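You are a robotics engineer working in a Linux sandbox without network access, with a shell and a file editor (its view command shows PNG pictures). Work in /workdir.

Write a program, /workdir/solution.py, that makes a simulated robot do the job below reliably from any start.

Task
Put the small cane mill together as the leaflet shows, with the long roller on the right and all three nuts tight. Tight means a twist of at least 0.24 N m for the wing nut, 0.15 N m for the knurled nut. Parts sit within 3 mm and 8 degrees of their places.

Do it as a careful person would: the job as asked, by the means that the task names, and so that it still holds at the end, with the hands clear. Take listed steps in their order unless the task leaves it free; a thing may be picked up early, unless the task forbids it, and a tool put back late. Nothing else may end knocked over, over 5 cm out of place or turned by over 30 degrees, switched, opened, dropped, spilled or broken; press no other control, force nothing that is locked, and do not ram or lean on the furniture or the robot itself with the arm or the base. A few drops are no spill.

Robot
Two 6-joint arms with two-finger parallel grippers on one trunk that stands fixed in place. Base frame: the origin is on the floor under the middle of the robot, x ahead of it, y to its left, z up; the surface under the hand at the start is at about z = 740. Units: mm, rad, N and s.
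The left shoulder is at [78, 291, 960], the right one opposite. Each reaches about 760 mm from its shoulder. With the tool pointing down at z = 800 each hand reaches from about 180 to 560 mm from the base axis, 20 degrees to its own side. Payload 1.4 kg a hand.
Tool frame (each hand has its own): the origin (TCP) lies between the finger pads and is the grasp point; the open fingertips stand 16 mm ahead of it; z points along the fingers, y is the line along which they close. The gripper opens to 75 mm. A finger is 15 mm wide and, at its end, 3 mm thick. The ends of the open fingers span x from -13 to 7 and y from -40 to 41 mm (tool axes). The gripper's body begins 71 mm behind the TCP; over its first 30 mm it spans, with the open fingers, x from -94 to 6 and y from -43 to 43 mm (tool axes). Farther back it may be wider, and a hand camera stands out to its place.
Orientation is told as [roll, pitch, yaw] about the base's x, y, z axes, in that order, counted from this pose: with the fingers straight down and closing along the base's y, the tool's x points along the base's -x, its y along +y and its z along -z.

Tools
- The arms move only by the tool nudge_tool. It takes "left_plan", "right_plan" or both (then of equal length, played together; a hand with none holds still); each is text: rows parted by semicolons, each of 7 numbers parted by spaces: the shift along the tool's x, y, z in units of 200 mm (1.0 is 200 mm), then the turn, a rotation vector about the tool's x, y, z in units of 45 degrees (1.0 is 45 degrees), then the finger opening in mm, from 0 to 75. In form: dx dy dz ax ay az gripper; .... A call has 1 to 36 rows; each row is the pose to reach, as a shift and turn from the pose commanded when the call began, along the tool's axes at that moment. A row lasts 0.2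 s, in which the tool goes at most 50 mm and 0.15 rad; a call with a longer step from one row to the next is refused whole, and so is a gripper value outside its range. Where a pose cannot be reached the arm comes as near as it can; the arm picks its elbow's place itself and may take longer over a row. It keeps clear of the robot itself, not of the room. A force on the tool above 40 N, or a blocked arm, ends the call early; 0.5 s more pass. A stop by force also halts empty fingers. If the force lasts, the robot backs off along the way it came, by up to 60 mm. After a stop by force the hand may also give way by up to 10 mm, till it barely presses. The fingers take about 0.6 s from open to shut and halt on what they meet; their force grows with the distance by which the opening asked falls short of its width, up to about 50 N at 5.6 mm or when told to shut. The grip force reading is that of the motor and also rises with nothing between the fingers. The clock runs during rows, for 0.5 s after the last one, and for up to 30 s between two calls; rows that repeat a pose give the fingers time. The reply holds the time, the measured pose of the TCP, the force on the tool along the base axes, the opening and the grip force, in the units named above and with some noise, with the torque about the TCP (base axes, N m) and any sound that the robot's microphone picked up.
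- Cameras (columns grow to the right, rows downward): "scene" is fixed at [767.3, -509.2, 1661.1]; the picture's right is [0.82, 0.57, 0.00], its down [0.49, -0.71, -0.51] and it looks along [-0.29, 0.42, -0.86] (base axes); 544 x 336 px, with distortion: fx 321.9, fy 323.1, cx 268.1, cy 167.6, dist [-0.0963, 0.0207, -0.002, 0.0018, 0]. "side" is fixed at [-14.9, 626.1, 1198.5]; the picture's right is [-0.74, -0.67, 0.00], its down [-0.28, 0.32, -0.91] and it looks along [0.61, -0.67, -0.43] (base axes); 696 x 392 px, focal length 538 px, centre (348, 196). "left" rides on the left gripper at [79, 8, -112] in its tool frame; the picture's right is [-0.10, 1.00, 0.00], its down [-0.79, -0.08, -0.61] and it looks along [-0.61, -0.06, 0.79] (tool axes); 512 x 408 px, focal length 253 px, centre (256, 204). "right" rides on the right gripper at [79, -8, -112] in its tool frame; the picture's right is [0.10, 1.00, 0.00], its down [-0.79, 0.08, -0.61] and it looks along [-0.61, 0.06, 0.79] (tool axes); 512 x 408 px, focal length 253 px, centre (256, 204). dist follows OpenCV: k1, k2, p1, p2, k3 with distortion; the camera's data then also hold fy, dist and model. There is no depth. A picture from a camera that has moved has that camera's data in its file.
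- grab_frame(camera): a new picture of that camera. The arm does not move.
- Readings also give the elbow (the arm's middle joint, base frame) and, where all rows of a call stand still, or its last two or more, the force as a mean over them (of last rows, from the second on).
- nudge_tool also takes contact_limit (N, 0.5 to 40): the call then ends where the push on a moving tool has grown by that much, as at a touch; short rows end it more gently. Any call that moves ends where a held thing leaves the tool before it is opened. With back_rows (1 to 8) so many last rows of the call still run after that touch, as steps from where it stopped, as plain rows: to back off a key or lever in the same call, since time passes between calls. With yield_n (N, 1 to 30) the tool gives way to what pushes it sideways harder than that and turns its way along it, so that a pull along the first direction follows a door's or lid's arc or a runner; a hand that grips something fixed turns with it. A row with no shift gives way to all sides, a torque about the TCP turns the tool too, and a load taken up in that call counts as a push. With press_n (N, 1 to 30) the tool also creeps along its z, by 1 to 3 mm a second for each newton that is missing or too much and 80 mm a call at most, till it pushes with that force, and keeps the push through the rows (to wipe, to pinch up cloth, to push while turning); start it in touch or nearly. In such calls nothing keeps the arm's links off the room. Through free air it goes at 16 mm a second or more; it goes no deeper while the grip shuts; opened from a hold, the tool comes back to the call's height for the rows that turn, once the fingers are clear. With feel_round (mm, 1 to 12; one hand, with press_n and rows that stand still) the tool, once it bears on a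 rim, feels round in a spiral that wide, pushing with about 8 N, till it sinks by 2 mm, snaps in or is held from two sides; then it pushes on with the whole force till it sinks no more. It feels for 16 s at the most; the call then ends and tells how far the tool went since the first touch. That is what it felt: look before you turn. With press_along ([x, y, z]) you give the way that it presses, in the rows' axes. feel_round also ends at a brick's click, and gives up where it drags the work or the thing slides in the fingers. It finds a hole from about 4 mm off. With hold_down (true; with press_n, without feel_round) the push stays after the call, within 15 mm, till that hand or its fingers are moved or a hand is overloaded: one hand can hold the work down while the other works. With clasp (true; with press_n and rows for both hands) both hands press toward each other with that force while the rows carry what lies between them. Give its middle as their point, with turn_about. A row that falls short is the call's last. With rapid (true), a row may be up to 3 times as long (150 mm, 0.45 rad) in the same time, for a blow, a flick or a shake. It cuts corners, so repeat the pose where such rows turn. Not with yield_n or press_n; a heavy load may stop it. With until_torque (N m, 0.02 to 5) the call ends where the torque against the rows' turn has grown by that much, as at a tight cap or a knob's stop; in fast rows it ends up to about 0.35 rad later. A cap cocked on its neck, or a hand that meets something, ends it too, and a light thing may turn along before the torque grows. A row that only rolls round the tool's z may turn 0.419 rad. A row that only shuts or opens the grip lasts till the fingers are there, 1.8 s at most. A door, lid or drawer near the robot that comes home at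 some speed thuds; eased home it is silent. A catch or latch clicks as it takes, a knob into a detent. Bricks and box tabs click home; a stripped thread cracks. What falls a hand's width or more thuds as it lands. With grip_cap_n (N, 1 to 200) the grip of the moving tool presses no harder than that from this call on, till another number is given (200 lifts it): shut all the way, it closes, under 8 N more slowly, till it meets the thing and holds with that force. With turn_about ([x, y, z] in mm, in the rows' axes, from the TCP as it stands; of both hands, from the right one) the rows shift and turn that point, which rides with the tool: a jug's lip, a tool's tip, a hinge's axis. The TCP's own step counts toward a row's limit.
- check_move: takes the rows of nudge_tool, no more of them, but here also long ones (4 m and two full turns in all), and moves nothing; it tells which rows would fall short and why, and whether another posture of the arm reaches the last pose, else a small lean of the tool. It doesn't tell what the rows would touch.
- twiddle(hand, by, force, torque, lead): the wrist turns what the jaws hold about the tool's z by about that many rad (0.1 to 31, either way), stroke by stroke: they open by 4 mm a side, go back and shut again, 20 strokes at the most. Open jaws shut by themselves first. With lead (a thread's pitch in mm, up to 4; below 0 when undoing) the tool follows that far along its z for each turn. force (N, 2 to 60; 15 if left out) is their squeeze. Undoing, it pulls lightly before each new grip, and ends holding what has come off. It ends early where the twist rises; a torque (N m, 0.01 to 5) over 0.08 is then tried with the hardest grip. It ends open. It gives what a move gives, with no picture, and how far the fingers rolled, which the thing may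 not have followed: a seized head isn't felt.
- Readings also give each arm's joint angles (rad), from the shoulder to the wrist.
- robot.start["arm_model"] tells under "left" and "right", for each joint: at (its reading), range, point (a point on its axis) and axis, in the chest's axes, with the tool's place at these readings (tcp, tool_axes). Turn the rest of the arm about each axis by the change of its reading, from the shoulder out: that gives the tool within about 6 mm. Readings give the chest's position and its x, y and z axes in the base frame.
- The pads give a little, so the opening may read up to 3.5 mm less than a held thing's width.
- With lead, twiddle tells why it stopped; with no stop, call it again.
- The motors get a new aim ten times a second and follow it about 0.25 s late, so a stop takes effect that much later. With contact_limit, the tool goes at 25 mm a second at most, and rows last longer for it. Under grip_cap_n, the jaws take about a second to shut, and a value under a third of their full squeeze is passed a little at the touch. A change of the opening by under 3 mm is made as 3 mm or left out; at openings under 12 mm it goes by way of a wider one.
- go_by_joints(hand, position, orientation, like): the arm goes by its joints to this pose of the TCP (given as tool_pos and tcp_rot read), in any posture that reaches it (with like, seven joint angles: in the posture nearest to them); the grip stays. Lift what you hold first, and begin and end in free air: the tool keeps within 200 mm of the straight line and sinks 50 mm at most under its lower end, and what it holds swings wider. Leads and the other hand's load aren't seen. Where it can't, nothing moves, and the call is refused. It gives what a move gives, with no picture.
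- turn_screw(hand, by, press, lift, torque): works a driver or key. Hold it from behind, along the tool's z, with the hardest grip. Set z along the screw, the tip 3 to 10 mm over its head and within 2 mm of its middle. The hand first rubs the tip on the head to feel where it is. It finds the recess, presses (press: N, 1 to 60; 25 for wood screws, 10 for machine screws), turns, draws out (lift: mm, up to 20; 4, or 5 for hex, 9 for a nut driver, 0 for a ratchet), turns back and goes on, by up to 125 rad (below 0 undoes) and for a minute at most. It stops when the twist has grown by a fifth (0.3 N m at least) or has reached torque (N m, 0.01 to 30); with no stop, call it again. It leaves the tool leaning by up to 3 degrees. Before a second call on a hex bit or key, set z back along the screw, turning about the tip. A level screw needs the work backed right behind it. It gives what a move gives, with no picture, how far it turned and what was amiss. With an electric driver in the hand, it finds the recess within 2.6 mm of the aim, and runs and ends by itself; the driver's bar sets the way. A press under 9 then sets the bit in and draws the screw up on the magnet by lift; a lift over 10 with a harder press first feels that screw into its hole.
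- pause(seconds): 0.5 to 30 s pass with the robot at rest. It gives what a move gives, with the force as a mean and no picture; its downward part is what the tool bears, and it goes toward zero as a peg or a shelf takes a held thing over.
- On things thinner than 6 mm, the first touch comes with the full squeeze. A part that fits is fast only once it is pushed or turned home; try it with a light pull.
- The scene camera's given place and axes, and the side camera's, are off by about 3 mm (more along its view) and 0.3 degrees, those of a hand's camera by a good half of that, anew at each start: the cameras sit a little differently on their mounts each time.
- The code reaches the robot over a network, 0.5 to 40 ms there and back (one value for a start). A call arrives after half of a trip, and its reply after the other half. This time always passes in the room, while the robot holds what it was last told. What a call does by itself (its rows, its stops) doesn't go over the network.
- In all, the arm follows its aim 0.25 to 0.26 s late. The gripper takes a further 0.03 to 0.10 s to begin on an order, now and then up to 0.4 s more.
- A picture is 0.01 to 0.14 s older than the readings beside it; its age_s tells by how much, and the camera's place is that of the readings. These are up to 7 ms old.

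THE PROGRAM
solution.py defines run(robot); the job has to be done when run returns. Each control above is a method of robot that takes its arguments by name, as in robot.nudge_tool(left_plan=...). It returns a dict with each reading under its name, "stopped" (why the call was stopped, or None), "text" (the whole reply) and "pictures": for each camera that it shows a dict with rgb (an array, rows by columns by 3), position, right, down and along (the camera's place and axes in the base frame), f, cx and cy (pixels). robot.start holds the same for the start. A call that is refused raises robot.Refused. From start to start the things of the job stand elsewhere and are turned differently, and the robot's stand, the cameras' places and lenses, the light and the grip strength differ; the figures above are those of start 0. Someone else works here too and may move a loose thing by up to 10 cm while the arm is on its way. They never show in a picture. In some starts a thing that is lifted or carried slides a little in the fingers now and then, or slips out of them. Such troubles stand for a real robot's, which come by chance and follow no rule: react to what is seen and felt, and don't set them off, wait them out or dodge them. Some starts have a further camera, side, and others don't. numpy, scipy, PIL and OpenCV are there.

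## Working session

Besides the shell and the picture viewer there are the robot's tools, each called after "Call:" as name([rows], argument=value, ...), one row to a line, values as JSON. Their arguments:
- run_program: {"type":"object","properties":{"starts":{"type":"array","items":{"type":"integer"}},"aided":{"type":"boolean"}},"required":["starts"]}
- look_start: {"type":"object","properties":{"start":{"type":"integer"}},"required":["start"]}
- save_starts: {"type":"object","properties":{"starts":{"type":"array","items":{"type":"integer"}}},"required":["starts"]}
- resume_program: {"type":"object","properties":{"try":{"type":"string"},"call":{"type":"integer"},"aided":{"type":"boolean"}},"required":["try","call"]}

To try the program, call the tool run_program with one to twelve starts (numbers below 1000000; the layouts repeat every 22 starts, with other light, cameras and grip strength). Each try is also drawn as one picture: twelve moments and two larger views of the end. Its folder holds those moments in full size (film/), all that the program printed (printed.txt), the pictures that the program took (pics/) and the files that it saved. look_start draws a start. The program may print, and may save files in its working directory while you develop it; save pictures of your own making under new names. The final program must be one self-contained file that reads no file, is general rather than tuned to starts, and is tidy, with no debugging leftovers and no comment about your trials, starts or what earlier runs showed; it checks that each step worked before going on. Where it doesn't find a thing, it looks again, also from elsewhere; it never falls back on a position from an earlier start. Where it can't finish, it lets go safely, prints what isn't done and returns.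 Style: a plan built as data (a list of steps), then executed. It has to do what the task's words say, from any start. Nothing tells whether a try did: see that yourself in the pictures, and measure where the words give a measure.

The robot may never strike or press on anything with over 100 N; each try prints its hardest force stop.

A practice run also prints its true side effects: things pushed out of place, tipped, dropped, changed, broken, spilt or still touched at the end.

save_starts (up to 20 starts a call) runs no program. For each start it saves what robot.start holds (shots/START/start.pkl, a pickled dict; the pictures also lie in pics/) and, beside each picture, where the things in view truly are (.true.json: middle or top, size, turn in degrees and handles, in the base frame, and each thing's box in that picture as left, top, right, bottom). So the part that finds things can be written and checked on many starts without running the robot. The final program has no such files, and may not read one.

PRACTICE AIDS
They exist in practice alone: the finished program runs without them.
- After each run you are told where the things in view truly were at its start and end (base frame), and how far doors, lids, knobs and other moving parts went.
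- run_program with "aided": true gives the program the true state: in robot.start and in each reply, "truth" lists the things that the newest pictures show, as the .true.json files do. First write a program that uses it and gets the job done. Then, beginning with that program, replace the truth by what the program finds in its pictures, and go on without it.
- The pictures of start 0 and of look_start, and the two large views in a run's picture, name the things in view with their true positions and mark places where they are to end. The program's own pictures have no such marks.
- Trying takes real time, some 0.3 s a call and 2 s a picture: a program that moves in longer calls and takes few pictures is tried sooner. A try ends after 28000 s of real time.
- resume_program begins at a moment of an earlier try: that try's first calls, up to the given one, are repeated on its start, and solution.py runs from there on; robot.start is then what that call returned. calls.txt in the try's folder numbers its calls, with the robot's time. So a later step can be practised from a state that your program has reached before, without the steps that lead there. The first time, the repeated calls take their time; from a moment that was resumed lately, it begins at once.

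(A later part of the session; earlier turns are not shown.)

```bash
cd /workdir && cat src/50_arm.py
```

```text
# -------------------------------------------------------------------------------------- arms

class Arm(Frame):
    """One arm: moves it in spite of its soft, sticky joints, and estimates where its tool truly is.

    The true pose is the read one with constant joint offsets, a misplaced foot, and a stray
    error that changes with the posture.
    """

    STIFFNESS = np.array([80.0, 80, 80, 10, 10, 10])
    FRICTION = np.array([0.007, 0.013, 0.016, 0.017, 0.017, 0.014])
    SAG = np.array([0, -0.004, -0.003, 0, 0, 0])
    FLEX = 1 / 12
    STRAY = np.array([4, 4, 4, 0.008, 0.008, 0.008])
    RUN_UP = np.array([0.016, -0.036, -0.033, 0.06, 0.042, 0.037])
    JOINTS = [0, 1, 3, 4, 5, 6]

    def __init__(self, robot, belief, side):
        self.robot, self.belief, self.side, self.linkage = robot, belief, side, Linkage(side)
        self.errors = np.zeros(18)
        self.slot = belief.enrol(self, [*[0.02] * 3, *[0.045] * 3, *[8] * 3, *[0.01] * 3, *self.STRAY])
        self.partner, self.held, self.width, self.origin, self.weight = None, None, 0.0, None, 0.0
        self.trail, self.doubt, self.eased_at = np.array([0, 0, 0.003, -0.009, 0, 0]), np.zeros((7, 7)), np.zeros(6)
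        self.fingers = [Thing(belief, kind, self) for kind in ('finger -', 'finger +')]
        self.parts = [*self.fingers, Thing(belief, 'palm', self), Thing(belief, 'camera', self)]
        self.read(robot.start)
        self.aim, self.seen_at, self.seen_lead, self.grip = self.q, self.q, 0, self.opening
        data = robot.start['pictures'][side]
        axes = Rotation.from_matrix(np.transpose([data['right'], data['down'], data['along']])).as_matrix()
        mount = inverse(self.linkage.forward(self.q)) @ pose(data['position'], axes)
        self.camera = Frame(belief, self, mount, [1.8] * 3 + [0.003] * 3)

    def read(self, reply):
        def value(name):
            return np.array(reply[f'{self.side}_{name}'], float)

        axes = Rotation.from_euler('xyz', value('tcp_rot')).as_matrix() @ FINGERS_DOWN
        self.q = self.linkage.solve(pose(value('tool_pos'), axes))
        self.opening, self.force, self.moment = float(value('opening')), value('force'), value('moment')
        for finger, side in zip(self.fingers, both(0.5)):
            finger.local = pose((0, side * self.opening, 0))

    # where the tool truly is

    def fade(self, q):
        """How much of the stray error that was last seen still holds at this posture."""
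        return np.exp(-np.linalg.norm(q - self.seen_at) ** 2 / 2)

    def true_pose(self, q):
        offsets, foot, stray = self.errors.reshape(3, 6)
        T, stray = self.linkage.forward(q + offsets), stray * self.fade(q)
        position = T[:3, 3] + foot[:3] + np.cross(foot[3:], T[:3, 3] - self.linkage.foot) + stray[:3]
        return pose(position, rot(foot[3:] + stray[3:]) @ T[:3, :3])

    @property
    def bent(self):
        """The joint angles with the links' flexing taken off."""
        return self.q - self.FLEX * (self.aim - self.q)

    @property
    def pose(self):
        return self.true_pose(self.bent)

    def jacobian(self):
        T, points, axes = self.linkage.chain(self.q + self.errors[:6])
        J = np.zeros((6, Belief.SIZE))
        J[:, self.slot] = np.hstack([twists(axes, points), adjoint(pose(self.linkage.foot)), adjoint(pose(T[:3, 3]))])
        return J

    def correct(self, change):
        self.errors = self.errors + change

    def catch_up(self):
        """Lets the stray error grow uncertain by the way that the arm has gone since."""
        slot, fade = slice(self.slot.stop - 6, self.slot.stop), self.fade(self.bent)
        self.errors[12:] *= fade
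        self.belief.transform(slot, fade * np.eye(Belief.SIZE)[slot])
        change = 2 * np.linalg.norm(self.bent - self.seen_at) + 3 * np.linalg.norm(self.aim - self.q - self.seen_lead)
        self.belief.loosen(slot, self.STRAY * min(1.2, 0.08 + change))
        self.seen_at, self.seen_lead = self.bent, self.aim - self.q

    def posture(self, T):
        """The joint angles to be read when the tool truly stands at this pose."""
        asked = T
        for _ in range(3):
            q = self.linkage.solve(asked) - self.errors[:6]
            asked = self.linkage.forward(q + self.errors[:6]) @ inverse(self.true_pose(q)) @ T
        return self.linkage.solve(asked) - self.errors[:6]

    # moving

    def effort(self, force=(0, 0, 0), torque=(0, 0, 0), point=None, q=None):
        """How far the joints' aims must lead for the tool to exert this force and torque."""
        q = self.q if q is None else q
        J = self.linkage.jacobian(q, self.linkage.forward(q)[:3, 3] + (0 if point is None else point - self.position))
        return (J[:3].T @ force / 1000 + J[3:].T @ torque) / self.STIFFNESS

    def plan(self, rows):
        """Rows of joint aims and openings, as the robot wants them told."""
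        turn, lines = np.zeros(3), []
        for aim, grip in rows:
            shift, spin = self.way_to(aim).reshape(2, 3)
            turn = spin - 2 * np.pi * unit(spin) * (np.linalg.norm(spin - turn) > np.pi)
            lines.append(' '.join(f'{value:.6f}' for value in (*shift / 200, *turn / (np.pi / 4), np.clip(grip, 0, 75))))
        return {self.side + '_plan': ';'.join(lines)}

    def way_to(self, aim):
        return difference(self.linkage.forward(self.aim), self.linkage.forward(aim))

    def send(self, aims, grips=None, **options):
        """Plays the joint aims as rows, with one opening for all or one for each; tells why it was stopped."""
        rows, last = [], self.aim
        for aim, grip in zip(Linkage.within(aims), np.broadcast_to(self.grip if grips is None else grips, len(aims))):
            step = difference(self.linkage.forward(last), self.linkage.forward(aim))
            count = int(max(np.linalg.norm(step[:3]) / 42, np.linalg.norm(step[3:]) / 0.14)) + 1
            rows.extend((row, grip) for row in np.linspace(last, aim, count + 1)[1:])
            last = aim
        while rows:
            batch = list(itertools.takewhile(lambda row: np.linalg.norm(self.way_to(row[0])[3:]) < 2.8, rows[:36]))
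            reply, rows = self.robot.nudge_tool(**self.plan(batch), **options), rows[len(batch):]
            self.aim, self.grip = batch[-1]
            self.read(reply)
            if reply['stopped'] or any('out of reach' in key for key in reply):
                far_short = abs(self.aim - self.q).max() > 0.08
                self.jump(self.q)
                self.partner.jump(self.partner.aim)
                if reply['stopped'] or far_short:
                    return reply['stopped'] or 'out of reach'
        return None

    def jump(self, q):
        """Goes by the joints, which also makes the commanded pose known again: a stop resets it for both arms."""
        T, like = self.linkage.forward(q), np.zeros(7)
        like[self.JOINTS], self.aim = q, q
        angles = Rotation.from_matrix(T[:3, :3] @ FINGERS_DOWN).as_euler('xyz')
        self.read(self.robot.go_by_joints(hand=self.side, position=T[:3, 3].tolist(), orientation=angles.tolist(),
                                          like=like.tolist()))

    def lead(self, q, way):
        """The aim that drags the joints through this posture, each in its way from -1 to 1."""
        load = self.effort(self.weight * UP, q=q)
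        friction = self.FRICTION + 0.15 * abs(load) + 3 * abs(self.effort(UP, q=q)) * SHOULDER
        return q + self.SAG + load + way * friction

    def leads(self, postures, push=0):
        """The aims that take the joints from the first posture through the others, pushing down with this force."""
        ways = np.clip(np.diff(postures, axis=0) / 0.001, -1, 1)
        return [self.lead(q, way) + self.effort(-push * UP, q=q) for q, way in zip(postures[1:], ways)]

    def move(self, aims, grips=None):
        stop = self.send(aims, grips)
        if stop:
            raise Trouble(f'the {self.side} arm was stopped: {stop}')

    def follow(self, postures, grips=None):
        """Goes through the postures, one for each row, and comes to rest with slack joints."""
        aims = self.leads([self.q, *postures])
        self.move(aims + aims[-1:] + [self.lead(postures[-1], 0)], grips and grips + grips[-1:] * 2)

    def drag(self, poses, push=0, **options):
        """Goes from the first true pose through the others and stays tense; tells why it was stopped."""
        aims = self.leads([self.posture(T) for T in poses], push)
        return self.send(aims + aims[-1:], **options)

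    def line(self, start, goal, pace):
        """Postures along the straight way between two true poses, this many millimetres apart."""
        step = difference(start, goal)
        count = int(max(np.linalg.norm(step[:3]), 280 * np.linalg.norm(step[3:])) / pace) + 2
        return [self.posture(between(start, goal, share)) for share in np.linspace(0, 1, count + 1)[1:]]

    def glide(self, goal, pace=6):
        self.follow(self.line(self.pose, goal, pace))

    def lift(self, height):
        """Goes straight up by at least about this much."""
        goal, sag = shifted(self.pose, height * UP), 0
        for _ in range(3):
            self.glide(shifted(goal, sag * UP), 4)
            sag += goal[2, 3] - self.position[2]
            if goal[2, 3] - self.position[2] < 6:
                return
        raise Trouble(f'the {self.side} hand does not come up')

    def bear(self, weight):
        """Takes a load on or off."""
        self.weight = weight
        self.doubt[6], self.doubt[:, 6] = 0, 0
        self.doubt[6, 6] = (0.2 * weight) ** 2

    def slack(self):
        """The aim at which the joints push on nothing."""
        return self.lead(self.bent + self.FLEX * (self.lead(self.q, 0) - self.q), 0)

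    def relax(self):
        for _ in range(1 + (abs(self.aim - self.slack()).max() > 0.08)):
            self.move(np.linspace(self.aim, self.slack(), 3)[1:])

    def swoop(self, point):
        """How a point in the hand moves for each millimetre that the shoulder alone raises it, and that turn."""
        way = self.linkage.jacobian(self.q, point - self.position + self.linkage.forward(self.q)[:3, 3])[:3, 1]
        return way / way[2], SHOULDER / way[2]

    def dip(self, depth, point):
        """Lowers a point in the hand by the shoulder alone, so that no other joint slips."""
        start = self.aim + self.lead(self.q, SHOULDER) - self.lead(self.q, 0)
        aims = list(np.linspace(start, start - depth * self.swoop(point)[1], int(depth / 2) + 2))
        self.move(aims + aims[-1:])

    def press(self, force, point):
        """Pushes straight down at this point, then goes slack."""
        aim = self.lead(self.q, SHOULDER) + self.effort(-force * UP, point=point)
        self.send([*np.linspace(self.aim, aim, 3 + int(force / 8))[1:], aim, aim])
        self.relax()

    def ease(self, goal):
        """Comes down on a true pose precisely: from a little above, every joint always turning the same way."""
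        q = self.posture(goal)
        q = q + self.FLEX * (self.lead(q, 0) - q)
        back = self.RUN_UP.copy()
        J = self.linkage.jacobian(q, goal[:3, 3])[:2]
        back[4] *= -np.sign(J[:, 4] @ J[:, 0])
        way = -np.sign(back)
        start = [self.lead(each, np.sign(q + back - self.q)) for each in np.linspace(self.q, q + back, 3)[1:]]
        final = [self.lead(q + share * back, way) + self.trail for share in np.linspace(1, 0, 5)]
        self.move(start + start[-1:] + final + final[-1:] * 3 + [self.lead(q, 0)])
        self.adapt(q)

    def adapt(self, q):
        """Learns from how far an easing missed this posture how the joints trail and what the load weighs."""
        self.doubt[:6, :6] += np.eye(6) * min(0.003, 0.0009 + 0.005 * np.linalg.norm(q - self.eased_at)) ** 2
        causes = np.c_[np.eye(6), self.effort(UP)]
        gain = self.doubt @ causes.T @ np.linalg.inv(causes @ self.doubt @ causes.T + 0.003 ** 2 * np.eye(6))
        miss = q - self.q
        change = gain @ miss / max(1, abs(miss).max() / 0.012)
        self.trail, self.weight = np.clip(self.trail + change[:6], -0.02, 0.02), self.weight + change[6]
        self.doubt, self.eased_at = self.doubt - gain @ causes @ self.doubt, q

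        self.move([self.aim] * 2, opening)

    def release(self, opening):
        """Goes slack, so that nothing is flicked away, and opens the fingers."""
        slack = self.slack()
        if self.send([(self.aim + slack) / 2, *[slack] * 4], [self.grip] * 3 + [opening] * 2):
            self.set_grip(opening)
```

```bash
cd /workdir && cat src/60_world.py
```

```text
# ------------------------------------------------------------------------------------- world

# How each kind of thing stands: its heights over the table, the turn after which it looks the same,
# the share of its edges that must show for it to count as found, and the ways in which it may lie
# after a fall, in degrees about its x and y.
Stance = namedtuple('Stance', 'heights period share falls', defaults=[()])
STANCES = {
    'mill': Stance([0], 4 * QUARTER, 0.34),
    'plate': Stance([12, 0], 2 * QUARTER, 0.45),
    'crank': Stance([0], 4 * QUARTER, 0.38, [(89, 0), (-89, 0)]),
    'gear': Stance([0], QUARTER, 0.2),
    'long roller': Stance([8], QUARTER, 0.33, [(0, 90), (0, 108)]),
    'short roller': Stance([8], QUARTER, 0.33, [(0, 90)]),
    'bush': Stance([0], 0, 0.38, [(0, 68), (0, 90), (0, 180)]),
    'knurled nut': Stance([0], 0, 0.38, [(0, 90)]),
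    'strainer': Stance([0], 0, 0.38, [(0, 90), (0, 180)]),
    'wing nut': Stance([0], 2 * QUARTER, 0.35, [(109, 0)]),
}
LOOKALIKES = [['plate'], ['crank'], ['gear'], ['long roller', 'short roller'], ['bush', 'knurled nut'],
              ['strainer', 'wing nut']]
NUDGE = np.array([3, 3, 0.5, 0.02, 0.02, 0.15])
SLIP = np.array([2.5, 0.2, 2.5, 0.01, 0.08, 0.02])
Find = namedtuple('Find', 'merit pose')


def standing(shape, T, position=3.0, yaw=0.1):
    """The uncertainty of a body that rests on the table; a fallen one may lean on something."""
    rise, lean = (1.0, 0.04) if fallen(T) else (0.25, 0.003)
    return shape.jolts(T, [position, position, rise, lean, lean, yaw])


def lies(kind, falls):
    """The poses in which a thing may rest on the origin, with or without those after a fall."""
    stance = STANCES[kind]
    return ([pose(height * UP) for height in stance.heights]
            + [SHAPES[kind].resting(rot(np.r_[turn, 0] * DEG)) for turn in stance.falls if falls])


def yaws(kind, step, lie=np.eye(4)):
    """Turns about the upright, a step apart, that cover all the looks of a thing which lies so."""
    period = STANCES[kind].period if abs(lie[2, 2]) > 0.8 else 2 * np.pi
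    return np.linspace(0, period, max(1, round(period / step)), endpoint=False)


def best_fit(fits):
    return max(fits, key=lambda fit: fit.share if fit else -1)


class World:
    """What is known of the table and the hands, kept up to date by pictures."""

    GRAIN = np.diag(np.square([0.08] * 3 + [0.0015] * 3))
    LIKELY, SURE = 0.22, 0.34

    def __init__(self, robot, kinds):
        self.robot, self.belief = robot, Belief()
        self.left, self.right = self.arms = [Arm(robot, self.belief, side) for side in ('left', 'right')]
        self.left.partner, self.right.partner = self.right, self.left
        self.mill, self.rest, self.block = (Thing(self.belief, kind) for kind in ('mill', 'rest', 'block'))
        self.things, self.lost = [], [Thing(self.belief, kind) for kind in kinds]
        self.fitted, self.tried, self.steadying = {}, [], None

    def loose(self, kind):
        return [thing for thing in self.things if thing.kind == kind and thing.parent is None]

    def on_mill(self, thing):
        """A thing's pose in the mill's axes."""
        return inverse(self.mill.pose) @ thing.pose

    def admit(self, thing, parent, T, sigmas):
        thing.put(parent, T, sigmas)
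        self.things += [thing] * (thing not in self.things)
        self.lost = [each for each in self.lost if each is not thing]

    def stand(self, thing, T):
        self.admit(thing, None, T, standing(thing.shape, T))

    def lose(self, thing):
        thing.put(None, thing.pose, [0] * 6)
        self.things.remove(thing)
        self.lost.append(thing)

    # following things

    def fitter(self, picture, shape, but=None):
        bodies = picture.hands + [(thing.shape, thing.pose) for thing in self.things if thing is not but]
        return Fitter(picture, shape, bodies)

    def shoot(self, arm, but=None):
        """A new picture from this arm's camera, placed by the fingers and the standing things that it shows."""
        arm.catch_up()
        picture = Picture(self.robot.grab_frame(camera=arm.side)['pictures'][arm.side], arm.camera)
        if not arm.held:
            for finger in arm.fingers:
                self.sight(picture, finger)
        self.refresh(picture)
        for thing in self.things:
            if thing is not but and not isinstance(thing.parent, Arm):
                self.sight(picture, thing)
        return picture

    def refresh(self, picture):
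        picture.fix()
        picture.hands = [(part.shape, part.pose) for arm in self.arms for part in arm.parts
                         if part.kind != 'camera' or arm.camera is not picture.camera]

    def doubt(self, picture, thing):
        """The covariance of a thing's pose as this picture's camera sees it."""
        rows = self.belief.relation(thing, picture.camera)
        return rows @ self.belief.spread @ rows.T + self.GRAIN

    def match(self, picture, thing, turn=0.0, jolt=np.zeros((6, 6)), widest=np.inf):
        """Fits a thing to the picture near where it is expected."""
        spread = self.doubt(picture, thing) + jolt @ jolt.T
        return self.fitter(picture, thing.shape, thing).fit(thing.pose @ flat_pose(yaw=turn), spread, widest)

    def learn(self, picture, thing, fit):
        if fit and fit.share > self.LIKELY:
            self.belief.observe(thing, picture.camera, inverse(picture.pose) @ fit.pose, self.doubt(picture, thing), fit.spread)
            self.refresh(picture) if picture.hands else picture.fix()
        return fit

    def sight(self, picture, thing):
        """Learns from a thing's edges if they are there; returns the fit, or None if too little shows."""
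        return self.learn(picture, thing, self.match(picture, thing))

    def track(self, picture, thing, jolt):
        """Fits a thing that may have been moved along the jolt's columns; also tells whether it was."""
        steady = self.match(picture, thing)
        for scale in (1, 2.5):
            moved = steady and self.match(picture, thing, jolt=scale * jolt)
            if moved and moved.share > max(self.SURE, steady.share + 0.15):
                self.belief.loosen(thing.slot, scale * jolt)
                return moved, True
            if not steady or steady.share > self.SURE:
                break
        return steady, False

    def follow_held(self, picture, thing, settled):
        """A held thing's own camera shows whether it has slid, but cannot well tell how far off it is."""
        slip = adjoint(inverse(thing.local) @ pose(NIB)) * SLIP
        if not settled:
            self.belief.loosen(thing.slot, np.c_[slip / 8, np.diag([0.3] * 3 + [0.005] * 3)])
        fit, slid = self.track(picture, thing, slip)
        if slid or not settled:
            self.learn(picture, thing, fit)
            sight = unit(apply(inverse(thing.pose), picture.eye) - thing.shape.centre)
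            self.belief.loosen(thing.slot, np.r_[1.2 * sight, 0, 0, 0][:, None])
        return fit

    def follow_turned(self, picture, thing, jolt):
        """Finds a thing again that may be turned by any angle."""
        self.belief.loosen(thing.slot, jolt)
        turns = yaws(thing.kind, 15 * DEG) if thing.shape.girth < 40 and not fallen(thing.pose) else [0]
        fit = best_fit(self.match(picture, thing, turn) for turn in turns)
        if fit and fit.share > self.LIKELY:
            turn = wrap(yaw_of(inverse(thing.pose) @ fit.pose), STANCES[thing.kind].period or 1e-6)
            thing.local = thing.local @ flat_pose(yaw=turn)
        return self.sight(picture, thing)

    def look(self, arm, thing, settled=True):
        """Takes a picture and learns from it, last about this thing; returns the share of its edges that showed."""
        picture, nudge = self.shoot(arm, thing), thing.shape.jolts(thing.pose, NUDGE)
        if thing.parent is arm:
            fit = self.follow_held(picture, thing, settled)
        elif isinstance(thing.parent, Arm):
            self.belief.loosen(thing.slot, [0.1] * 3 + [0.002] * 3)
            fit = self.sight(picture, thing)
        elif not settled:
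            fit = self.follow_turned(picture, thing, [0, 0, 0, 0, 0, 0.15] if thing.parent else nudge)
        elif thing.parent:
            fit = self.sight(picture, thing)
        else:
            fit = self.learn(picture, thing, self.track(picture, thing, nudge)[0])
        return self.share_shown(picture, thing, fit)

    def share_shown(self, picture, thing, fit):
        """The mill's own edges must not pass for those of a part."""
        if not fit or fit.share < self.LIKELY:
            return 0
        return fit.share * (thing.shape.colours[0] == 'green' or self.fitter(picture, thing.shape, thing).greenness(fit.pose) < 0.5)

    # finding things

    def charts(self, pictures):
        """Each picture's colour maps, with what is known already left out."""
        masks = (sum(picture.outline(*body) for body in self.fitter(picture, None).screens) for picture in pictures)
        return [picture.colours(cv2.dilate(mask, np.ones((3, 3))) > 0) for picture, mask in zip(pictures, masks)]

    def votes(self, kind, lie, pictures, charts):
        """The poses at which the colours of a thing that lies so best stand out in the pictures, each with its score."""
        shape = SHAPES[kind]
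        probes = {colour: apply(lie, points) for colour, points in shape.probes().items()}
        girth = np.linalg.norm(apply(lie, np.vstack(shape.solids))[:, :2], axis=1).max()
        colour, points = next(iter(probes.items()))
        middle = points[:, 2].mean() * UP
        core = {colour: points[np.argsort(np.linalg.norm(points - middle, axis=1))[:6]]}
        ring = {colour: middle + [(girth + 12) * rot_z(a)[0] for a in np.arange(10) * np.pi / 5]}

        def vote(spots, yaw, probes):
            evidence = np.vstack([picture.sample(chart[colour], spots, points @ rot_z(-yaw))
                                  for picture, chart in zip(pictures, charts) for colour, points in probes.items()])
            return evidence.sum(0) / (abs(evidence).sum(0) + 0.5 * len(evidence) / len(pictures))

        def contrast(spots):
            return vote(spots, 0, core) > np.maximum(vote(spots, 0, ring) + 0.4, 0)

        spots = np.vstack([part[contrast(part)] for part in np.array_split(bench(max(3, shape.radius / 25)), 4)])[:20000]
        if not len(spots):
            return
        turns = yaws(kind, 8 / girth, lie)
        scores = np.array([vote(spots, yaw, probes) for yaw in turns])
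        best, turn = scores.max(0) - 0.3 * (vote(spots, 0, ring) + 0.8), turns[scores.argmax(0)]
        for _ in range(7):
            k = best.argmax()
            if best[k] > 0.15:
                yield best[k], flat_pose(*spots[k], turn[k]) @ lie
            best[np.linalg.norm(spots - spots[k], axis=1) < 1.3 * girth] = -1

    def find_mill(self, picture):
        """Looks for the mill's base, which then tells every later picture where its camera is."""
        for _, guess in itertools.islice(self.votes('mill', np.eye(4), [picture], self.charts([picture])), 2):
            self.mill.put(None, guess, standing(self.mill.shape, guess, 25, 0.15))
            fit = self.match(picture, self.mill, widest=8)
            if fit and fit.share > STANCES['mill'].share:
                self.learn(picture, self.mill, fit)
                self.things.append(self.mill)
                return True
        return False

    def judge(self, kind, vote, guess, pictures):
        """Fits a thing of this kind near the guess in the clearest pictures; None if it is not there."""
        shape = SHAPES[kind]

        def fit_near(fitter, T, position, yaw):
            root = standing(shape, T, position, yaw)
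            return fitter.fit(T, root @ root.T)

        fitters, heart = [self.fitter(picture, shape) for picture in pictures], apply(guess, shape.heart)
        fitters.sort(key=lambda fitter: -len(fitter.visible(guess)[0]) / np.linalg.norm(fitter.picture.eye - heart))
        turns, play = (yaws(kind, 15 * DEG, guess), 0.12) if shape.girth < 40 else ([0], 0.05)
        best = best_fit(fit_near(fitters[0], swung(guess, heart, turn), 3.5, play) for turn in turns)
        if not best:
            return None
        fits = [best, *filter(None, (fit_near(fitter, best.pose, 2, 0.05) for fitter in fitters[1:3]))]
        share, telltale = np.average([(fit.share, fit.telltale) for fit in fits], 0, [fit.count for fit in fits])
        return Find(share + (telltale + vote) / 2, upright(best.pose)) if share > STANCES[kind].share else None

    def search(self, pictures):
        """Looks for the lost things in the pictures, the big ones first; those seen before may have fallen over."""
        for kinds in LOOKALIKES:
            wanted, sites = [thing for thing in self.lost if thing.kind in kinds], []
            charts = wanted and self.charts(pictures)
            for kind in sorted({thing.kind for thing in wanted}):
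                shape, seen = SHAPES[kind], any(thing.kind == kind and thing.position.any() for thing in wanted)
                finds = (self.judge(kind, *candidate, pictures)
                         for lie in lies(kind, seen) for candidate in self.votes(kind, lie, pictures, charts))
                for find in sorted(filter(None, finds), key=lambda find: -find.merit):
                    near = (site for site in sites for other in site.values()
                            if np.linalg.norm(apply(find.pose - other.pose, shape.heart)[:2]) < 1.4 * shape.girth)
                    site = next(near, {})
                    sites += [site] * (not site)
                    site.setdefault(kind, find)
            merits = [[site[thing.kind].merit if thing.kind in site else 0 for site in sites] for thing in wanted]
            for row, column in zip(*linear_sum_assignment(merits, maximize=True)) if sites else ():
                if merits[row][column]:
                    self.stand(wanted[row], sites[column][wanted[row].kind].pose)
                    self.add_stand(wanted[row])

    def add_stand(self, thing):
        """At first the plate lies on a rest and the two rollers stand in a block."""
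        rollers = [roller.position for roller in self.loose('long roller') + self.loose('short roller')]
        if thing.kind == 'plate' and thing.position[2] > TABLE + 6 and self.rest not in self.things:
            self.stand(self.rest, shifted(thing.pose, -12 * UP))
        elif len(rollers) == 2 and self.block not in self.things:
            middle, (dx, dy, _) = np.mean(rollers, 0), rollers[1] - rollers[0]
            self.stand(self.block, flat_pose(*middle[:2], TABLE, np.arctan2(dy, dx)))
```

```bash
cd /workdir && cat src/70_routes.py src/75_grips.py
```

```text
# ------------------------------------------------------------------------------------ routes

def grip_pose(point, heading, tilt):
    """The tool's pose with the middle of its fingertips at this point."""
    R = tool_axes(heading, tilt)
    return pose(point - R @ NIB, R)


def bearing(arm, point):
    return np.arctan2(*(point - arm.linkage.foot)[1::-1])


def strain(arm, T):
    """How awkward this tool pose is for the arm; infinite if it is out of reach or meets the robot's body."""
    q = arm.linkage.solve(shifted(T, -arm.errors[6:9])) - arm.errors[:6]
    ends = np.minimum(q - Linkage.LOW, Linkage.HIGH - q)
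    if arm.linkage.room(q) < 0.08 or (apply(T, [(92, 0, -128), (-100, 0, -150)])[:, 0] < [190, 245]).any():
        return np.inf
    return (max(0, 1.15 - q[2]) / 0.25) ** 2 + ((np.maximum(0.25 - ends, 0) / 0.15) ** 2).sum() + 0.3 * (q[4] - QUARTER) ** 2


def hand_parts(arm, opening):
    return [(part.shape, pose((0, side * opening, 0))) for part, side in zip(arm.parts, (-0.5, 0.5, 0, 0))]


class Room:
    """Tells how far a hand, and what it holds, stays from everything else."""

    REACH = 40.0
    LEAST = np.array([[-0.4, -0.4, 8, 8], [-0.3, -0.3, 4, 4]])
    COMFORT = np.array([[12, 12, 28, 28], [0, 0, 14, 14]])

    def __init__(self, world, arm, opening=None, ignore=None, alone=False):
        self.parts = hand_parts(arm, opening or arm.opening)
        if arm.held and arm.held is not ignore:
            self.parts.append((arm.held.shape, arm.held.local))
        others = [] if alone else arm.partner.parts
        self.bodies = [(thing.shape, inverse(thing.pose)) for thing in world.things + others
                       if thing is not arm.held and thing is not ignore]

    def reserve(self, arm, opening, T):
        """Keeps free the place that another hand will take at this pose."""
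        self.bodies += [(shape, inverse(T @ local)) for shape, local in hand_parts(arm, opening)]

    def gap(self, part, P):
        least = self.REACH
        for shape, back in self.bodies:
            if np.linalg.norm(apply(back @ P, part.centre) - shape.centre) < shape.radius + part.radius + least:
                least = min(least, shape.gap(apply(back @ P, part.skin), max(least, 0)))
        return least

    def gaps(self, T):
        """The free space round each of the hand's parts, and half its height, with the tool at this pose."""
        placed = [(part, T @ local) for part, local in self.parts]
        return np.array([[self.gap(part, P) for part, P in placed],
                         [((part.skin @ P[2, :3]).min() + P[2, 3] - TABLE) / 2 for part, P in placed]])

    def crowding(self, T):
        gaps = self.gaps(T)[:, :4]
        return np.inf if (gaps < self.LEAST).any() else ((np.maximum(self.COMFORT - gaps, 0) / 7) ** 2).sum()


def ranked(options, extra):
    """The (cost, choice) pairs, cheapest first, once each choice's extra cost is added; that is worked out only as needed."""
    queue = sorted((cost, index, False, choice) for index, (cost, choice) in enumerate(options))
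    while queue and queue[0][0] < np.inf:
        cost, index, complete, choice = heapq.heappop(queue)
        if complete:
            yield cost, choice
        else:
            heapq.heappush(queue, (cost + extra(choice), index, True, choice))


def cheapest(options, extra):
    return next(ranked(options, extra), (np.inf, None))


def stride(arm, a, b, pace):
    """Postures from a to b, at most about this many millimetres apart and closer at both ends."""
    step = difference(arm.linkage.forward(a), arm.linkage.forward(b))
    count = int(1.5 * max(np.linalg.norm(step[:3]), 250 * np.linalg.norm(step[3:]), 200 * abs(b - a).max()) / pace) + 1
    return [a + (b - a) * (1 - np.cos(angle)) / 2 for angle in np.linspace(0, np.pi, count + 1)[1:]]


def raised(arm, q, level):
    """A posture with the tool lifted to this height, and drawn in as far as that takes."""
    T = arm.true_pose(q)
    if level < T[2, 3] + 5:
        return q
    inward = unit((arm.linkage.foot - T[:3, 3]) * [1, 1, 0])
    postures = [arm.posture(shifted(T, (level - T[2, 3]) * UP + way * inward)) for way in range(0, 150, 10)]
    return Linkage.within(next((each for each in postures if each[2] > min(q[2], 0.75)), postures[-1]), 0.07)


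def backed_off(arm, q):
    """A posture with the tool drawn back along the fingers and out to the arm's own side."""
    T = arm.true_pose(q)
    return Linkage.within(arm.posture(shifted(T, -50 * T[:3, 2] + [0, -50 * arm.linkage.sign, 0])), 0.07)


def feasible(world, arm, postures, afterwards=()):
    """Asks the robot whether the arm can go through these postures, and the other arm then through those."""
    other = arm.partner
    postures = postures[::-1][::1 + len(postures) // 30][::-1]
    plans = arm.plan((q, arm.grip) for q in postures + postures[-1:] * len(afterwards))
    if afterwards:
        plans.update(other.plan((q, other.grip) for q in [other.aim] * len(postures) + afterwards))
    return not any('fall short' in key for key in world.robot.check_move(**plans))


def route(world, arm, goal, opening, afterwards):
    """The lowest way to a true pose that keeps clear of everything: the postures on the way up, and those after."""
    rooms, start, end = (Room(world, arm), Room(world, arm, opening)), arm.q, arm.posture(goal)
    ends = [(T[:3, 3], room.gaps(T)) for room, T in zip(rooms, (arm.pose, goal))]
    home = arm.posture(parking(arm))

    def postures(corners, pace):
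        return [q for a, b in zip(corners, corners[1:]) if a is not b for q in stride(arm, a, b, pace)]

    def squeeze(legs):
        worst = 0
        for room, q in ((room, q) for room, leg in zip(rooms, legs) for q in postures(leg, 22)):
            T = arm.true_pose(q)
            needed = np.min([gaps + 0.25 * np.linalg.norm(T[:3, 3] - at) - 3 for at, gaps in ends], 0)
            worst = max(worst, (np.minimum(needed, 22) - room.gaps(T)).max())
            if worst > 12:
                return np.inf
        return worst

    low, ways = min(at[2] for at, _ in ends), []
    for out, back in ((start, end), (backed_off(arm, start), end), (start, backed_off(arm, end))):
        for level, via in itertools.product(np.arange(low, max(low, 1080) + 1, 25), ([], [home])):
            cost, top = 0.01 * (level - low) + 3 * len(via) + 4 * (out is not start or back is not end), raised(arm, out, level)
            ways.append((cost, ([start, out, top], [top, *via, raised(arm, back, level), back, end])))
    for _, legs in itertools.islice(ranked(ways, squeeze), 8):
        up, onward = (postures(leg, 30) for leg in legs)
        if feasible(world, arm, up + onward, afterwards):
            return up, onward
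    return None


def go_to_any(world, arm, choices, opening=None, afterwards=()):
    """Goes to the first of the (cost, pose) pairs to which there is a way; tells whether there was one."""
    for _, goal in itertools.islice(choices, 8):
        way = route(world, arm, goal, opening, afterwards)
        if way:
            arm.follow(way[0] + way[1], [arm.grip] * len(way[0]) + [opening or arm.grip] * len(way[1]))
            return True
    return False


def travel(world, arm, goal, opening=None):
    if not go_to_any(world, arm, [(0, goal)], opening):
        raise Trouble(f'no free way for the {arm.side} arm')


def parking(arm):
    return pose((300, -380 * arm.linkage.sign, 1020), tool_axes(0, 0))


def parked(arm):
    return np.linalg.norm(arm.position - parking(arm)[:3, 3]) < 40


def park(world, arm):
    if arm is not world.steadying and not arm.held and not parked(arm):
        travel(world, arm, parking(arm), 75)


def overlook(world, arm, point):
    """Brings this arm's camera high over a point on the table, which then shows clear of the fingers."""
    options, room = [], Room(world, arm, 75)
    for turn, tilt, height in itertools.product((-20, 0, 20), range(-12, 55, 6), (220, 260)):
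        R = tool_axes(bearing(arm, point) + turn * DEG, tilt * DEG)
        sight, eye = R @ [-0.34, 0, 0.94], R @ arm.camera.local[:3, 3]
        T = pose(point + sight * (eye[2] + height) / sight[2] - eye, R)
        options.append((strain(arm, T) + abs(tilt) / 15 + abs(turn) / 40 + height / 40, T))
    return go_to_any(world, arm, ranked(options, lambda T: 0 if room.gaps(T).min() > 25 else np.inf), 75)


def watch(world, arm, point, depth=0):
    """Brings this arm's camera to where it sees the point well, while the other hand may go down by the depth."""
    other = arm.partner
    room, across = Room(world, arm, 75), unit(point - other.camera.position)
    screens = list(room.bodies)
    for rise in (-depth, 35):
        room.reserve(other, other.opening + GAPE, shifted(other.pose, rise * UP))
    ring = point + np.array([(12 * np.cos(a), 12 * np.sin(a), 3) for a in np.arange(8) * np.pi / 4])

    def view(T):
        eye = apply(T, arm.camera.local[:3, 3])
        hidden = sum(shape.hides(apply(back, ring), apply(back, eye), 2) for shape, back in screens) > 0
        least = min(room.gaps(T).min(), room.REACH)
        wrists = (each.linkage.chain(q)[1][3:5] for each, q in ((arm, arm.posture(T)), (other, other.q)))
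        apart = cdist(*wrists).min()
        return np.inf if least < 18 or apart < 150 else 6 * hidden.mean() + (room.REACH - least) / 8 + max(0, 210 - apart) / 20

    options = []
    for turn, tilt, ahead in itertools.product(range(-75, 76, 15), range(0, 61, 12), (80, 110, 140, 180)):
        R = tool_axes(bearing(arm, point) + turn * DEG, tilt * DEG)
        T = pose(point - ahead * R[:, 2], R)
        alike = unit(point - apply(T, arm.camera.local[:3, 3])) @ across
        options.append((strain(arm, T) / 2 + ahead / 50 + 5 * alike ** 2 + abs(tilt - 30) / 30, T))
    closer = np.array([-8, 8 * other.linkage.sign, 0])
    afterwards = [other.posture(shifted(other.pose, closer + rise * UP)) for rise in (0, 30, -depth)]
    return go_to_any(world, arm, ranked(options, view), 75, afterwards)


# ------------------------------------------------------------------------------------- grips

# Where the fingertips go on a thing, the tool's headings that come to the same there, the width that
# the fingers meet and how far that may vary, and the least tilt that keeps the hand off the rest of it.
Grip = namedtuple('Grip', 'point headings width leeway tilt', defaults=[3.5, 0])
ROUND, SQUARE = tuple(np.arange(24) * 15 * DEG), tuple(np.arange(4) * QUARTER)
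GRIPS = {
    'strainer': [Grip((0, 0, 17), ROUND, 28.6)],
    'bush': [Grip((0, 0, 16.3), ROUND, 25.2)],
    'short roller': [Grip((0, 0, 88), SQUARE, 8.2)],
    'long roller': [Grip((0, 0, 92), SQUARE, 8.2)],
    'plate': [Grip((0, 0, 2.5), SQUARE[::2], 32)],
    'wing nut': [Grip((0, 0, 4), SQUARE[::2], 15.5)],
    'gear': [Grip((0, 0, 14), SQUARE, 17)],
    'crank': [Grip((42, 0, 4), (0,), 11, tilt=20 * DEG), Grip((42, 0, 4), (np.pi,), 11)],
    'knurled nut': [Grip((0, 0, 4), ROUND, 25)],
}
KNOB_GRIPS = [Grip((102.1, 0, 28), (heading,), 22.4) for heading in ROUND]
# These will do for moving a thing on the table, but are not exact enough for fitting it.
ROUGH_GRIPS = {'crank': KNOB_GRIPS, 'gear': [Grip((0, 0, 14), ROUND, 21, 7)]}
WEIGHTS = {'short roller': 5.5, 'long roller': 5.6, 'plate': 4.0, 'crank': 1.3, 'gear': 0.8, 'bush': 0.4}
GAPE = 18
Hold = namedtuple('Hold', 'arm grip tilt')
Carry = namedtuple('Carry', 'cost arm grip tilt tool goal', defaults=[None] * 5)


class Place:
    """The ways to hold a thing that stands at one of these poses, and what each costs."""

    def __init__(self, world, thing, poses, grips, care=1, rise=40):
        self.rooms = {(arm, width): Room(world, arm, width + GAPE, thing, alone=True)
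                      for arm in world.arms for width in {grip.width for grip in grips}}
        self.options, self.chosen, self.pose = {}, {}, poses[0]
        for arm, grip, S in itertools.product(world.arms, grips, poses):
            point = apply(S, grip.point)
            headings = [yaw_of(S) + turn for turn in grip.headings if np.cos(yaw_of(S) + turn - bearing(arm, point)) > -0.2]
            for heading, tilt in itertools.product(headings, np.arange(grip.tilt, 71 * DEG, 5 * DEG)):
                T = grip_pose(point, heading, tilt)
                failures = sum(tried.arm is arm and abs(tried.tilt - tilt) < 8 * DEG for tried in world.tried)
                cost = care * max(strain(arm, T), strain(arm, shifted(T, rise * UP))) + 0.5 * failures ** 2
                if cost < np.inf:
                    self.options.setdefault(Hold(arm, grip, tilt), []).append((cost, T))

    def least(self, hold):
        return min(cost for cost, _ in self.options[hold])

    def best(self, hold):
        """The cost, with the room round the hand counted in, and the tool's pose."""
        if hold not in self.chosen:
            self.chosen[hold] = cheapest(self.options[hold], self.rooms[hold.arm, hold.grip.width].crowding)
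        return self.chosen[hold]


def plan_carry(start, end):
    """The best way to carry a thing from one place to another; the tool's pose is in the thing's axes."""
    def extra(hold):
        return sum(place.best(hold)[0] - place.least(hold) for place in (start, end))

    cost, hold = cheapest([(((hold.tilt - 0.4) / 0.4) ** 2 + start.least(hold) + end.least(hold), hold)
                           for hold in start.options if hold in end.options], extra)
    if hold is None:
        return Carry(np.inf)
    tool = inverse(start.pose) @ start.best(hold)[1]
    return Carry(cost, *hold, tool, end.best(hold)[1] @ inverse(tool))


def plan_hold(place):
    """The best way to hold a thing where it is."""
    carry = plan_carry(place, place)
    if not carry.arm:
        raise Trouble('no hand can get at it')
    return carry


def free_spots(world, thing):
    """Poses on the table with room round the thing, the handiest first."""
    room = Room(world, world.left, ignore=thing, alone=True)
    spots = [flat_pose(x, y, TABLE, yaw) @ flat_pose(-thing.shape.centre[0])
             for x in range(340, 560, 50) for y in range(-420, 421, 60) for yaw in yaws(thing.kind, 30 * DEG)]

    def remoteness(T):
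        middle = apply(T, thing.shape.centre)
        reach = min(np.linalg.norm((middle - arm.linkage.foot)[:2]) for arm in world.arms)
        return abs(reach - 390) + 0.3 * np.linalg.norm(middle - thing.position)

    return (T for T in sorted(spots, key=remoteness) if room.gap(thing.shape, T) > 30)


def plan_relay(world, thing, end, bound):
    """The first leg of a carry by way of the table, if both legs together cost less than the bound."""
    grips = GRIPS[thing.kind] + ROUGH_GRIPS.get(thing.kind, [])
    start, best = Place(world, thing, [upright(thing.pose)], grips), None
    for count, T in enumerate(free_spots(world, thing)):
        if best and bound < 4 + count / 6:
            break
        onward = plan_carry(Place(world, thing, [T], GRIPS[thing.kind]), end).cost
        leg = onward < bound and plan_carry(start, Place(world, thing, [T], grips))
        if leg and leg.cost + onward < bound:
            best, bound = leg, leg.cost + onward
    return best


Sweep = namedtuple('Sweep', 'arm first last tilt')
NUT_GAPE = {'wing nut': 54, 'knurled nut': 44}


def nut_hold(world, seat, heading, tilt):
    """The fingertips go low on the nut, but stay clear of what lies under it."""
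    height = (seat.tight + np.clip(world.on_mill(world.fitted[seat])[2, 3], seat.tight, seat.place[2])) / 2 + 6
    return grip_pose(apply(world.mill.pose, (*seat.place[:2], height)), heading, tilt)


def plan_sweep(world, seat, arms):
    """The arm, tilt and run of headings with which a nut is best turned."""
    options, nut = [], world.fitted[seat]
    for arm, tilt in itertools.product(arms, np.array([26, 32, 38, 46, 54]) * DEG):
        room = Room(world, arm, NUT_GAPE[nut.kind], nut, alone=not world.steadying)
        headings = bearing(arm, nut.position) + np.arange(60, -61, -5) * DEG
        tools = [nut_hold(world, seat, heading, tilt) for heading in headings]
        free = [strain(arm, T) < 2.2 and (room.gaps(T)[0] > [0, 0, 12, 12]).all() for T in tools]
        for usable, run in itertools.groupby(zip(free, headings), lambda pair: pair[0]):
            run = [heading for _, heading in run]
            if usable and len(run) > 6:
                options.append((run[0] - run[-1] - 1.5 * abs(tilt - 32 * DEG), Sweep(arm, run[0], run[-1], tilt)))
    if not options:
        raise Trouble(f'no hand can turn the {nut.kind}')
    return max(options, key=lambda option: option[0])[1]
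```

```bash
cd /workdir && cat src/80_handling.py src/85_fitting.py
```

```text
# ---------------------------------------------------------------------------------- handling

VIEWS = [
    [(470, -90), (430, -330), (620, -300), (470, 90), (430, 300), (620, 220)],
    [(330, -150), (600, -60), (600, -460), (380, -460), (330, 130), (640, 60), (570, 380), (350, 400)],
]


def survey(world, rounds, done):
    """Looks over the table, one round of points after another, until that has done what was wanted."""
    for points in rounds:
        views = []
        for x, y in points:
            arm = world.arms[int(y < 0)]
            park(world, arm.partner)
            if overlook(world, arm, np.array([x, y, TABLE])):
                picture = world.shoot(arm)
                if world.things or world.find_mill(picture):
                    views.append((picture, world.mill.pose))
        if views:
            world.search([picture.carry(world.mill.pose @ inverse(then)) for picture, then in views])
        if done():
            return True
    return False


def find(world, kind):
    """Looks for a lost thing, first where it was last and then all over the table."""
    def found():
        return bool(world.loose(kind))

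    places = [thing.position[:2] for thing in world.lost if thing.kind == kind and thing.position.any()]
    near = [[place + step for step in steps] for place in places for steps in ([(0, 0)], [(-70, 0), (50, -80), (50, 80)])]
    if not found() and not survey(world, near + VIEWS, found):
        raise Trouble(f'the {kind} is nowhere to be seen')


def tool_on(thing, carry, rise=0):
    """The tool's pose for a grip on a standing thing, or so much above that."""
    level = upright(thing.pose)
    return shifted(level @ carry.tool, apply(thing.pose, carry.grip.point) - apply(level, carry.grip.point) + rise * UP)


def clearance(thing, point):
    """How far the fingertips must rise from this point of a thing to be well above it."""
    skin = thing.shape.skin
    return skin[np.linalg.norm((skin - point)[:, :2], axis=1) < 30, 2].max() - point[2] + 16


def confirm(world, arm, thing, settled=True):
    if not world.look(arm, thing, settled) and not world.look(arm, thing, False):
        if thing.parent is None:
            world.lose(thing)
        raise Trouble(f'the {thing.kind} is not where it was')


def inspect(world, thing, carry):
    """Takes a close look at a thing from well above."""
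    park(world, carry.arm.partner)
    travel(world, carry.arm, tool_on(thing, carry, clearance(thing, carry.grip.point) + 30), 75)
    confirm(world, carry.arm, thing, False)


def reach(world, thing, carry, opening):
    """Brings the open fingers exactly to the grip's point."""
    arm, point = carry.arm, carry.grip.point
    park(world, arm.partner)
    travel(world, arm, tool_on(thing, carry, clearance(thing, point)), opening)
    confirm(world, arm, thing)
    arm.glide(tool_on(thing, carry, 16))
    for tolerance in (1.3, 1.6, 2, 2.5, 3, 3.5):
        arm.ease(tool_on(thing, carry))
        confirm(world, arm, thing)
        if np.linalg.norm(apply(arm.pose, NIB) - apply(thing.pose, point)) < tolerance:
            return
    raise Trouble(f'the fingers do not get to the {thing.kind}')


def grasp(world, thing, carry):
    arm, grip = carry.arm, carry.grip
    reach(world, thing, carry, grip.width + GAPE + 4)
    arm.set_grip(0)
    if abs(arm.opening - grip.width) > grip.leeway:
        raise Trouble(f'the fingers shut to {arm.opening:.0f} mm on the {thing.kind}')


def take(world, thing, carry):
    arm = carry.arm
    grasp(world, thing, carry)
    world.look(arm, thing)
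    arm.held, arm.width, arm.origin = thing, arm.opening, upright(thing.pose)
    thing.hand_to(arm, [0.1] * 3 + [0.004] * 3)
    arm.bear(WEIGHTS.get(thing.kind, 0.1))
    arm.lift(35)
    check_held(world, arm, False)


def check_held(world, arm, settled=True):
    if arm.opening < arm.width / 2:
        raise Trouble(f'the {arm.held.kind} has slipped out of the fingers')
    if not world.look(arm, arm.held, settled) and not world.look(arm, arm.held, False):
        raise Trouble(f'the {arm.held.kind} does not show in the fingers')


def let_go(world, arm, parent, T, sigmas):
    """Opens the fingers on a thing that now stands at this pose, and rises clear of it."""
    thing = arm.held
    point = apply(inverse(thing.local), NIB)
    arm.bear(0)
    arm.release(arm.width + GAPE)
    arm.held = None
    world.admit(thing, parent, T, sigmas)
    arm.lift(clearance(thing, point) + 4)


def set_down(world, arm, T):
    """Stands the held thing at this pose in the room; a roller goes back into its hole."""
    thing = arm.held
    rim = 14 * ('roller' in thing.kind)

    def tool(rise):
        return shifted(T, rise * UP) @ inverse(thing.local)

    travel(world, arm, tool(rim + 25))
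    check_held(world, arm, False)
    for _ in range(1 + 2 * bool(rim)):
        arm.ease(tool(rim + 5))
    arm.dip(thing.position[2] - T[2, 3] + 4, thing.position)
    let_go(world, arm, None, flat_pose(*thing.position[:2], T[2, 3], yaw_of(thing.pose)), standing())
    confirm(world, arm, thing, False)


def fetch(world, kind, goals, rise):
    """Takes up a thing in a grip that suits one of the goals on the mill and the way down to it; returns the hand and that goal."""
    def places(thing):
        return (Place(world, thing, [upright(thing.pose)], GRIPS[kind]),
                Place(world, thing, [world.mill.pose @ goal for goal in goals], GRIPS[kind], 2, rise))

    def first_sight(thing):
        carry = plan_carry(*places(thing))
        if not carry.arm:
            start = Place(world, thing, [upright(thing.pose)], GRIPS[kind] + ROUGH_GRIPS.get(kind, []))
            carry = plan_carry(start, start)._replace(cost=1e3)
        return carry, thing

    find(world, kind)
    carry, thing = min(map(first_sight, world.loose(kind)), key=lambda option: option[0].cost if option[0].arm else np.inf)
    if not carry.arm:
        raise Trouble(f'no hand reaches the {kind}')
    inspect(world, thing, carry)
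    for relays_left in (2, 1, 0):
        start, end = places(thing)
        carry = plan_carry(start, end)
        leg = relays_left and carry.cost > 8 and 'roller' not in kind and plan_relay(world, thing, end, carry.cost - 4)
        if not leg:
            break
        take(world, thing, leg)
        set_down(world, leg.arm, upright(leg.goal))
    if not carry.arm:
        raise Trouble(f'no hand can carry the {kind} to its place')
    goal = inverse(world.mill.pose) @ carry.goal
    world.tried.append(carry)
    take(world, thing, carry)
    return carry.arm, flat_pose(*goals[0][:3, 3], yaw_of(goal))


# ----------------------------------------------------------------------------------- fitting

# Where a part goes, in the mill's axes: its place, the height at which it first meets what takes
# it, the way to put it in, its yaw (None for any), the seat of the roller whose square it sits on,
# and for a nut the height at which it is tight.
Seat = namedtuple('Seat', 'kind place rim way yaw shaft tight', defaults=[None] * 3)
SEATED = 1.6
PUSH = Grip((0, 0, 26), ROUND, 0)


class Insertion:
    """Brings a held thing to the entry of its seat, with the other hand's camera watching from the side."""

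    def __init__(self, world, arm, seat, goal):
        self.world, self.arm, self.seat, self.goal = world, arm, seat, goal
        self.thing, self.watcher = arm.held, None

    def target(self, height):
        return self.world.mill.pose @ shifted(self.goal, (height - self.goal[2, 3]) * UP)

    def tool(self, height):
        return self.target(height) @ inverse(self.thing.local)

    def height(self):
        return self.world.on_mill(self.thing)[2, 3]

    def look(self, settled=True):
        check_held(self.world, self.arm, settled)
        if self.watcher:
            self.world.look(self.watcher, self.thing)

    def approach(self):
        world, arm, rim = self.world, self.arm, self.seat.rim
        low = self.tool(rim + 10)
        travel(world, arm, arm.true_pose(raised(arm, arm.posture(low), low[2, 3] + 16)))
        check_held(world, arm, False)
        arm.ease(self.tool(rim + 10))
        if watch(world, arm.partner, self.target(rim)[:3, 3], rim + 10 - self.goal[2, 3]):
            self.watcher = arm.partner
        self.look()

    def miss(self):
        """By how much the thing would miss its entry if the shoulder alone lowered it."""
        off = self.thing.position - self.target(self.seat.rim)[:3, 3]
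        return np.linalg.norm(off - off[2] * self.arm.swoop(self.thing.position)[0])

    def aim(self):
        """Comes down again and again until the arm happens to rest right over the entry."""
        for tolerance in np.linspace(0.55, 1.3, 12):
            self.arm.ease(shifted(self.tool(self.seat.rim), 4 * self.arm.swoop(self.thing.position)[0]))
            if self.miss() < tolerance + 0.2:
                self.look()
                if self.miss() < tolerance:
                    return

    def wiggle(self):
        """Presses lightly and works the thing to and fro."""
        centre = self.target(self.height())[:3, 3]
        square = self.seat.shaft is not None
        poses = [shifted(swung(self.tool(self.height()), centre, square * 0.16 * np.sin(angle / 3)),
                         2.2 * np.sin(angle / 6) * rot_z(angle)[0]) for angle in np.linspace(0, 6 * np.pi, 31)]
        self.arm.drag(poses, 4)

    def sinks_to(self, height):
        """Goes straight down, with a wiggle where it catches; tells whether it got there."""
        start = self.height()
        self.arm.drag([self.tool(each) for each in np.linspace(start, height - 1.5, int(abs(start - height) / 3) + 3)])
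        if self.height() > height + 3:
            self.wiggle()
        return self.height() < height + 3

    def enter(self, depth):
        self.arm.dip(max(2, self.height() - self.seat.rim + depth), self.thing.position)

    def off_centre(self):
        return np.linalg.norm((self.world.on_mill(self.thing) - self.goal)[:2, 3])

    # The three ways to put a thing in; each tells whether it may now be let go.

    def lower(self):
        """All the way down, for what fits loosely."""
        rim, bottom = self.seat.rim, self.goal[2, 3]
        self.enter(6)
        if not all(map(self.sinks_to, np.linspace(rim, bottom, int((rim - bottom) / 13) + 2)[1:])):
            return False
        for force in (5, 10):
            self.arm.press(force, self.thing.position)
            self.look(False)
            if self.height() < bottom + SEATED and self.off_centre() < 3 and lean_of(self.world.on_mill(self.thing)) < 6 * DEG:
                return True
        return False

    def press(self):
        """With a firm push, for what fits tightly."""
        self.enter(6)
        self.look()
        if self.off_centre() > 1.5:
            return False
        for force in (30, 36):
            self.arm.press(force, self.thing.position)
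            self.look(False)
            if self.height() < self.goal[2, 3] + 1:
                break
        return self.height() < self.seat.rim - 4

    def land(self):
        """Upright and softly, with no push, for a roller: it would lever its bush askew or jump out of it."""
        bottom = self.goal[2, 3]
        self.enter(6)
        if not self.sinks_to(bottom + 6):
            return False
        self.look()
        for depth in (1, 3):
            self.arm.drag([self.tool(each) for each in np.linspace(self.height(), bottom - depth, 8)])
            if self.height() < bottom + 1:
                break
        return self.height() < bottom + 3

    def run(self):
        self.approach()
        for _ in range(4):
            self.aim()
            if self.seat.way(self):
                return
            self.arm.relax()
            self.arm.lift(self.seat.rim + 12 - self.height())
            self.look(False)
        raise Trouble(f'the {self.thing.kind} does not go in')


def goals_for(world, seat):
    """The poses on the mill at which a part would sit right."""
    if seat.yaw is None:
        return [flat_pose(*seat.place, yaw) for yaw in yaws(seat.kind, 15 * DEG)]
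    turn = wrap(yaw_of(world.on_mill(world.fitted[seat.shaft])) - seat.yaw, QUARTER) if seat.shaft else 0
    return [flat_pose(*seat.place, seat.yaw + turn)]


def examine(world, arm, seat, thing):
    """Finds out how a part that this hand has just left sits in its seat."""
    T = flat_pose(*seat.place, yaw_of(world.on_mill(thing)))
    cameras = [arm] + [arm.partner] * (not parked(arm.partner))
    for lean in (0.035, 0.12):
        world.admit(thing, world.mill, T, [0.6, 0.6, 40 * lean, lean, max(lean, 0.1 * (seat.kind == 'crank')), 0.04])
        if world.look(arm, thing) > STANCES[seat.kind].share:
            world.fitted[seat] = thing
            return [world.look(each, thing) for each in cameras[1:]]
        arm.lift(15)
    world.fitted.pop(seat, None)
    world.lose(thing)
    raise Trouble(f'the {seat.kind} does not show in its seat')


def fit_part(world, seat):
    arm, goal = fetch(world, seat.kind, goals_for(world, seat), max(40, seat.rim + 10 - seat.place[2]))
    thing = arm.held
    Insertion(world, arm, seat, goal).run()
    for other in world.fitted.values():
        world.belief.loosen(other.slot, [0.2, 0.2, 0.1, 0.004, 0.004, 0.03 * (other.kind != 'plate')])
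    let_go(world, arm, world.mill, goal, [0.5] * 3 + [0.02] * 3)
    examine(world, arm, seat, thing)


def push_home(world, seat):
    """Pushes a bush down with both fingertips if it stands proud or askew."""
    bush = world.fitted[seat]
    for force in (30, 36):
        T = world.on_mill(bush)
        if T[2, 3] + bush.shape.girth * lean_of(T) < seat.place[2] + 0.8:
            return
        carry = plan_hold(Place(world, bush, [upright(bush.pose)], [PUSH]))
        reach(world, bush, carry, GAPE)
        carry.arm.dip(6, apply(carry.arm.pose, NIB))
        carry.arm.press(force, apply(carry.arm.pose, NIB))
        carry.arm.lift(22)
        examine(world, carry.arm, seat, bush)
    if world.on_mill(bush)[2, 3] > seat.place[2] + 2.5:
        raise Trouble('the bush does not go home')


def straighten(world, seat):
    """Takes a leaning roller by its top and sets it upright, and its bush with it."""
    roller = world.fitted[seat]
    for limit in (1.8, 2.2, 2.6):
        if lean_of(world.on_mill(roller)) < limit * DEG:
            return
        carry = plan_hold(Place(world, roller, [upright(roller.pose)], GRIPS[seat.kind]))
        arm = carry.arm
        grasp(world, roller, carry)
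        goal = world.mill.pose @ flat_pose(*seat.place, yaw_of(world.on_mill(roller))) @ inverse(roller.pose) @ arm.pose
        aim = goal
        for _ in range(3):
            arm.drag([between(arm.pose, aim, share) for share in np.linspace(0, 1, 5)], 12)
            miss = (goal[:3, 3] - arm.position) * [1, 1, 0]
            if np.linalg.norm(miss) < 1:
                break
            aim = shifted(aim, 0.7 * miss)
        arm.release(carry.grip.width + GAPE)
        arm.lift(clearance(roller, carry.grip.point) + 4)
        watch(world, arm.partner, apply(roller.pose, roller.shape.centre))
        examine(world, arm, seat, roller)
```

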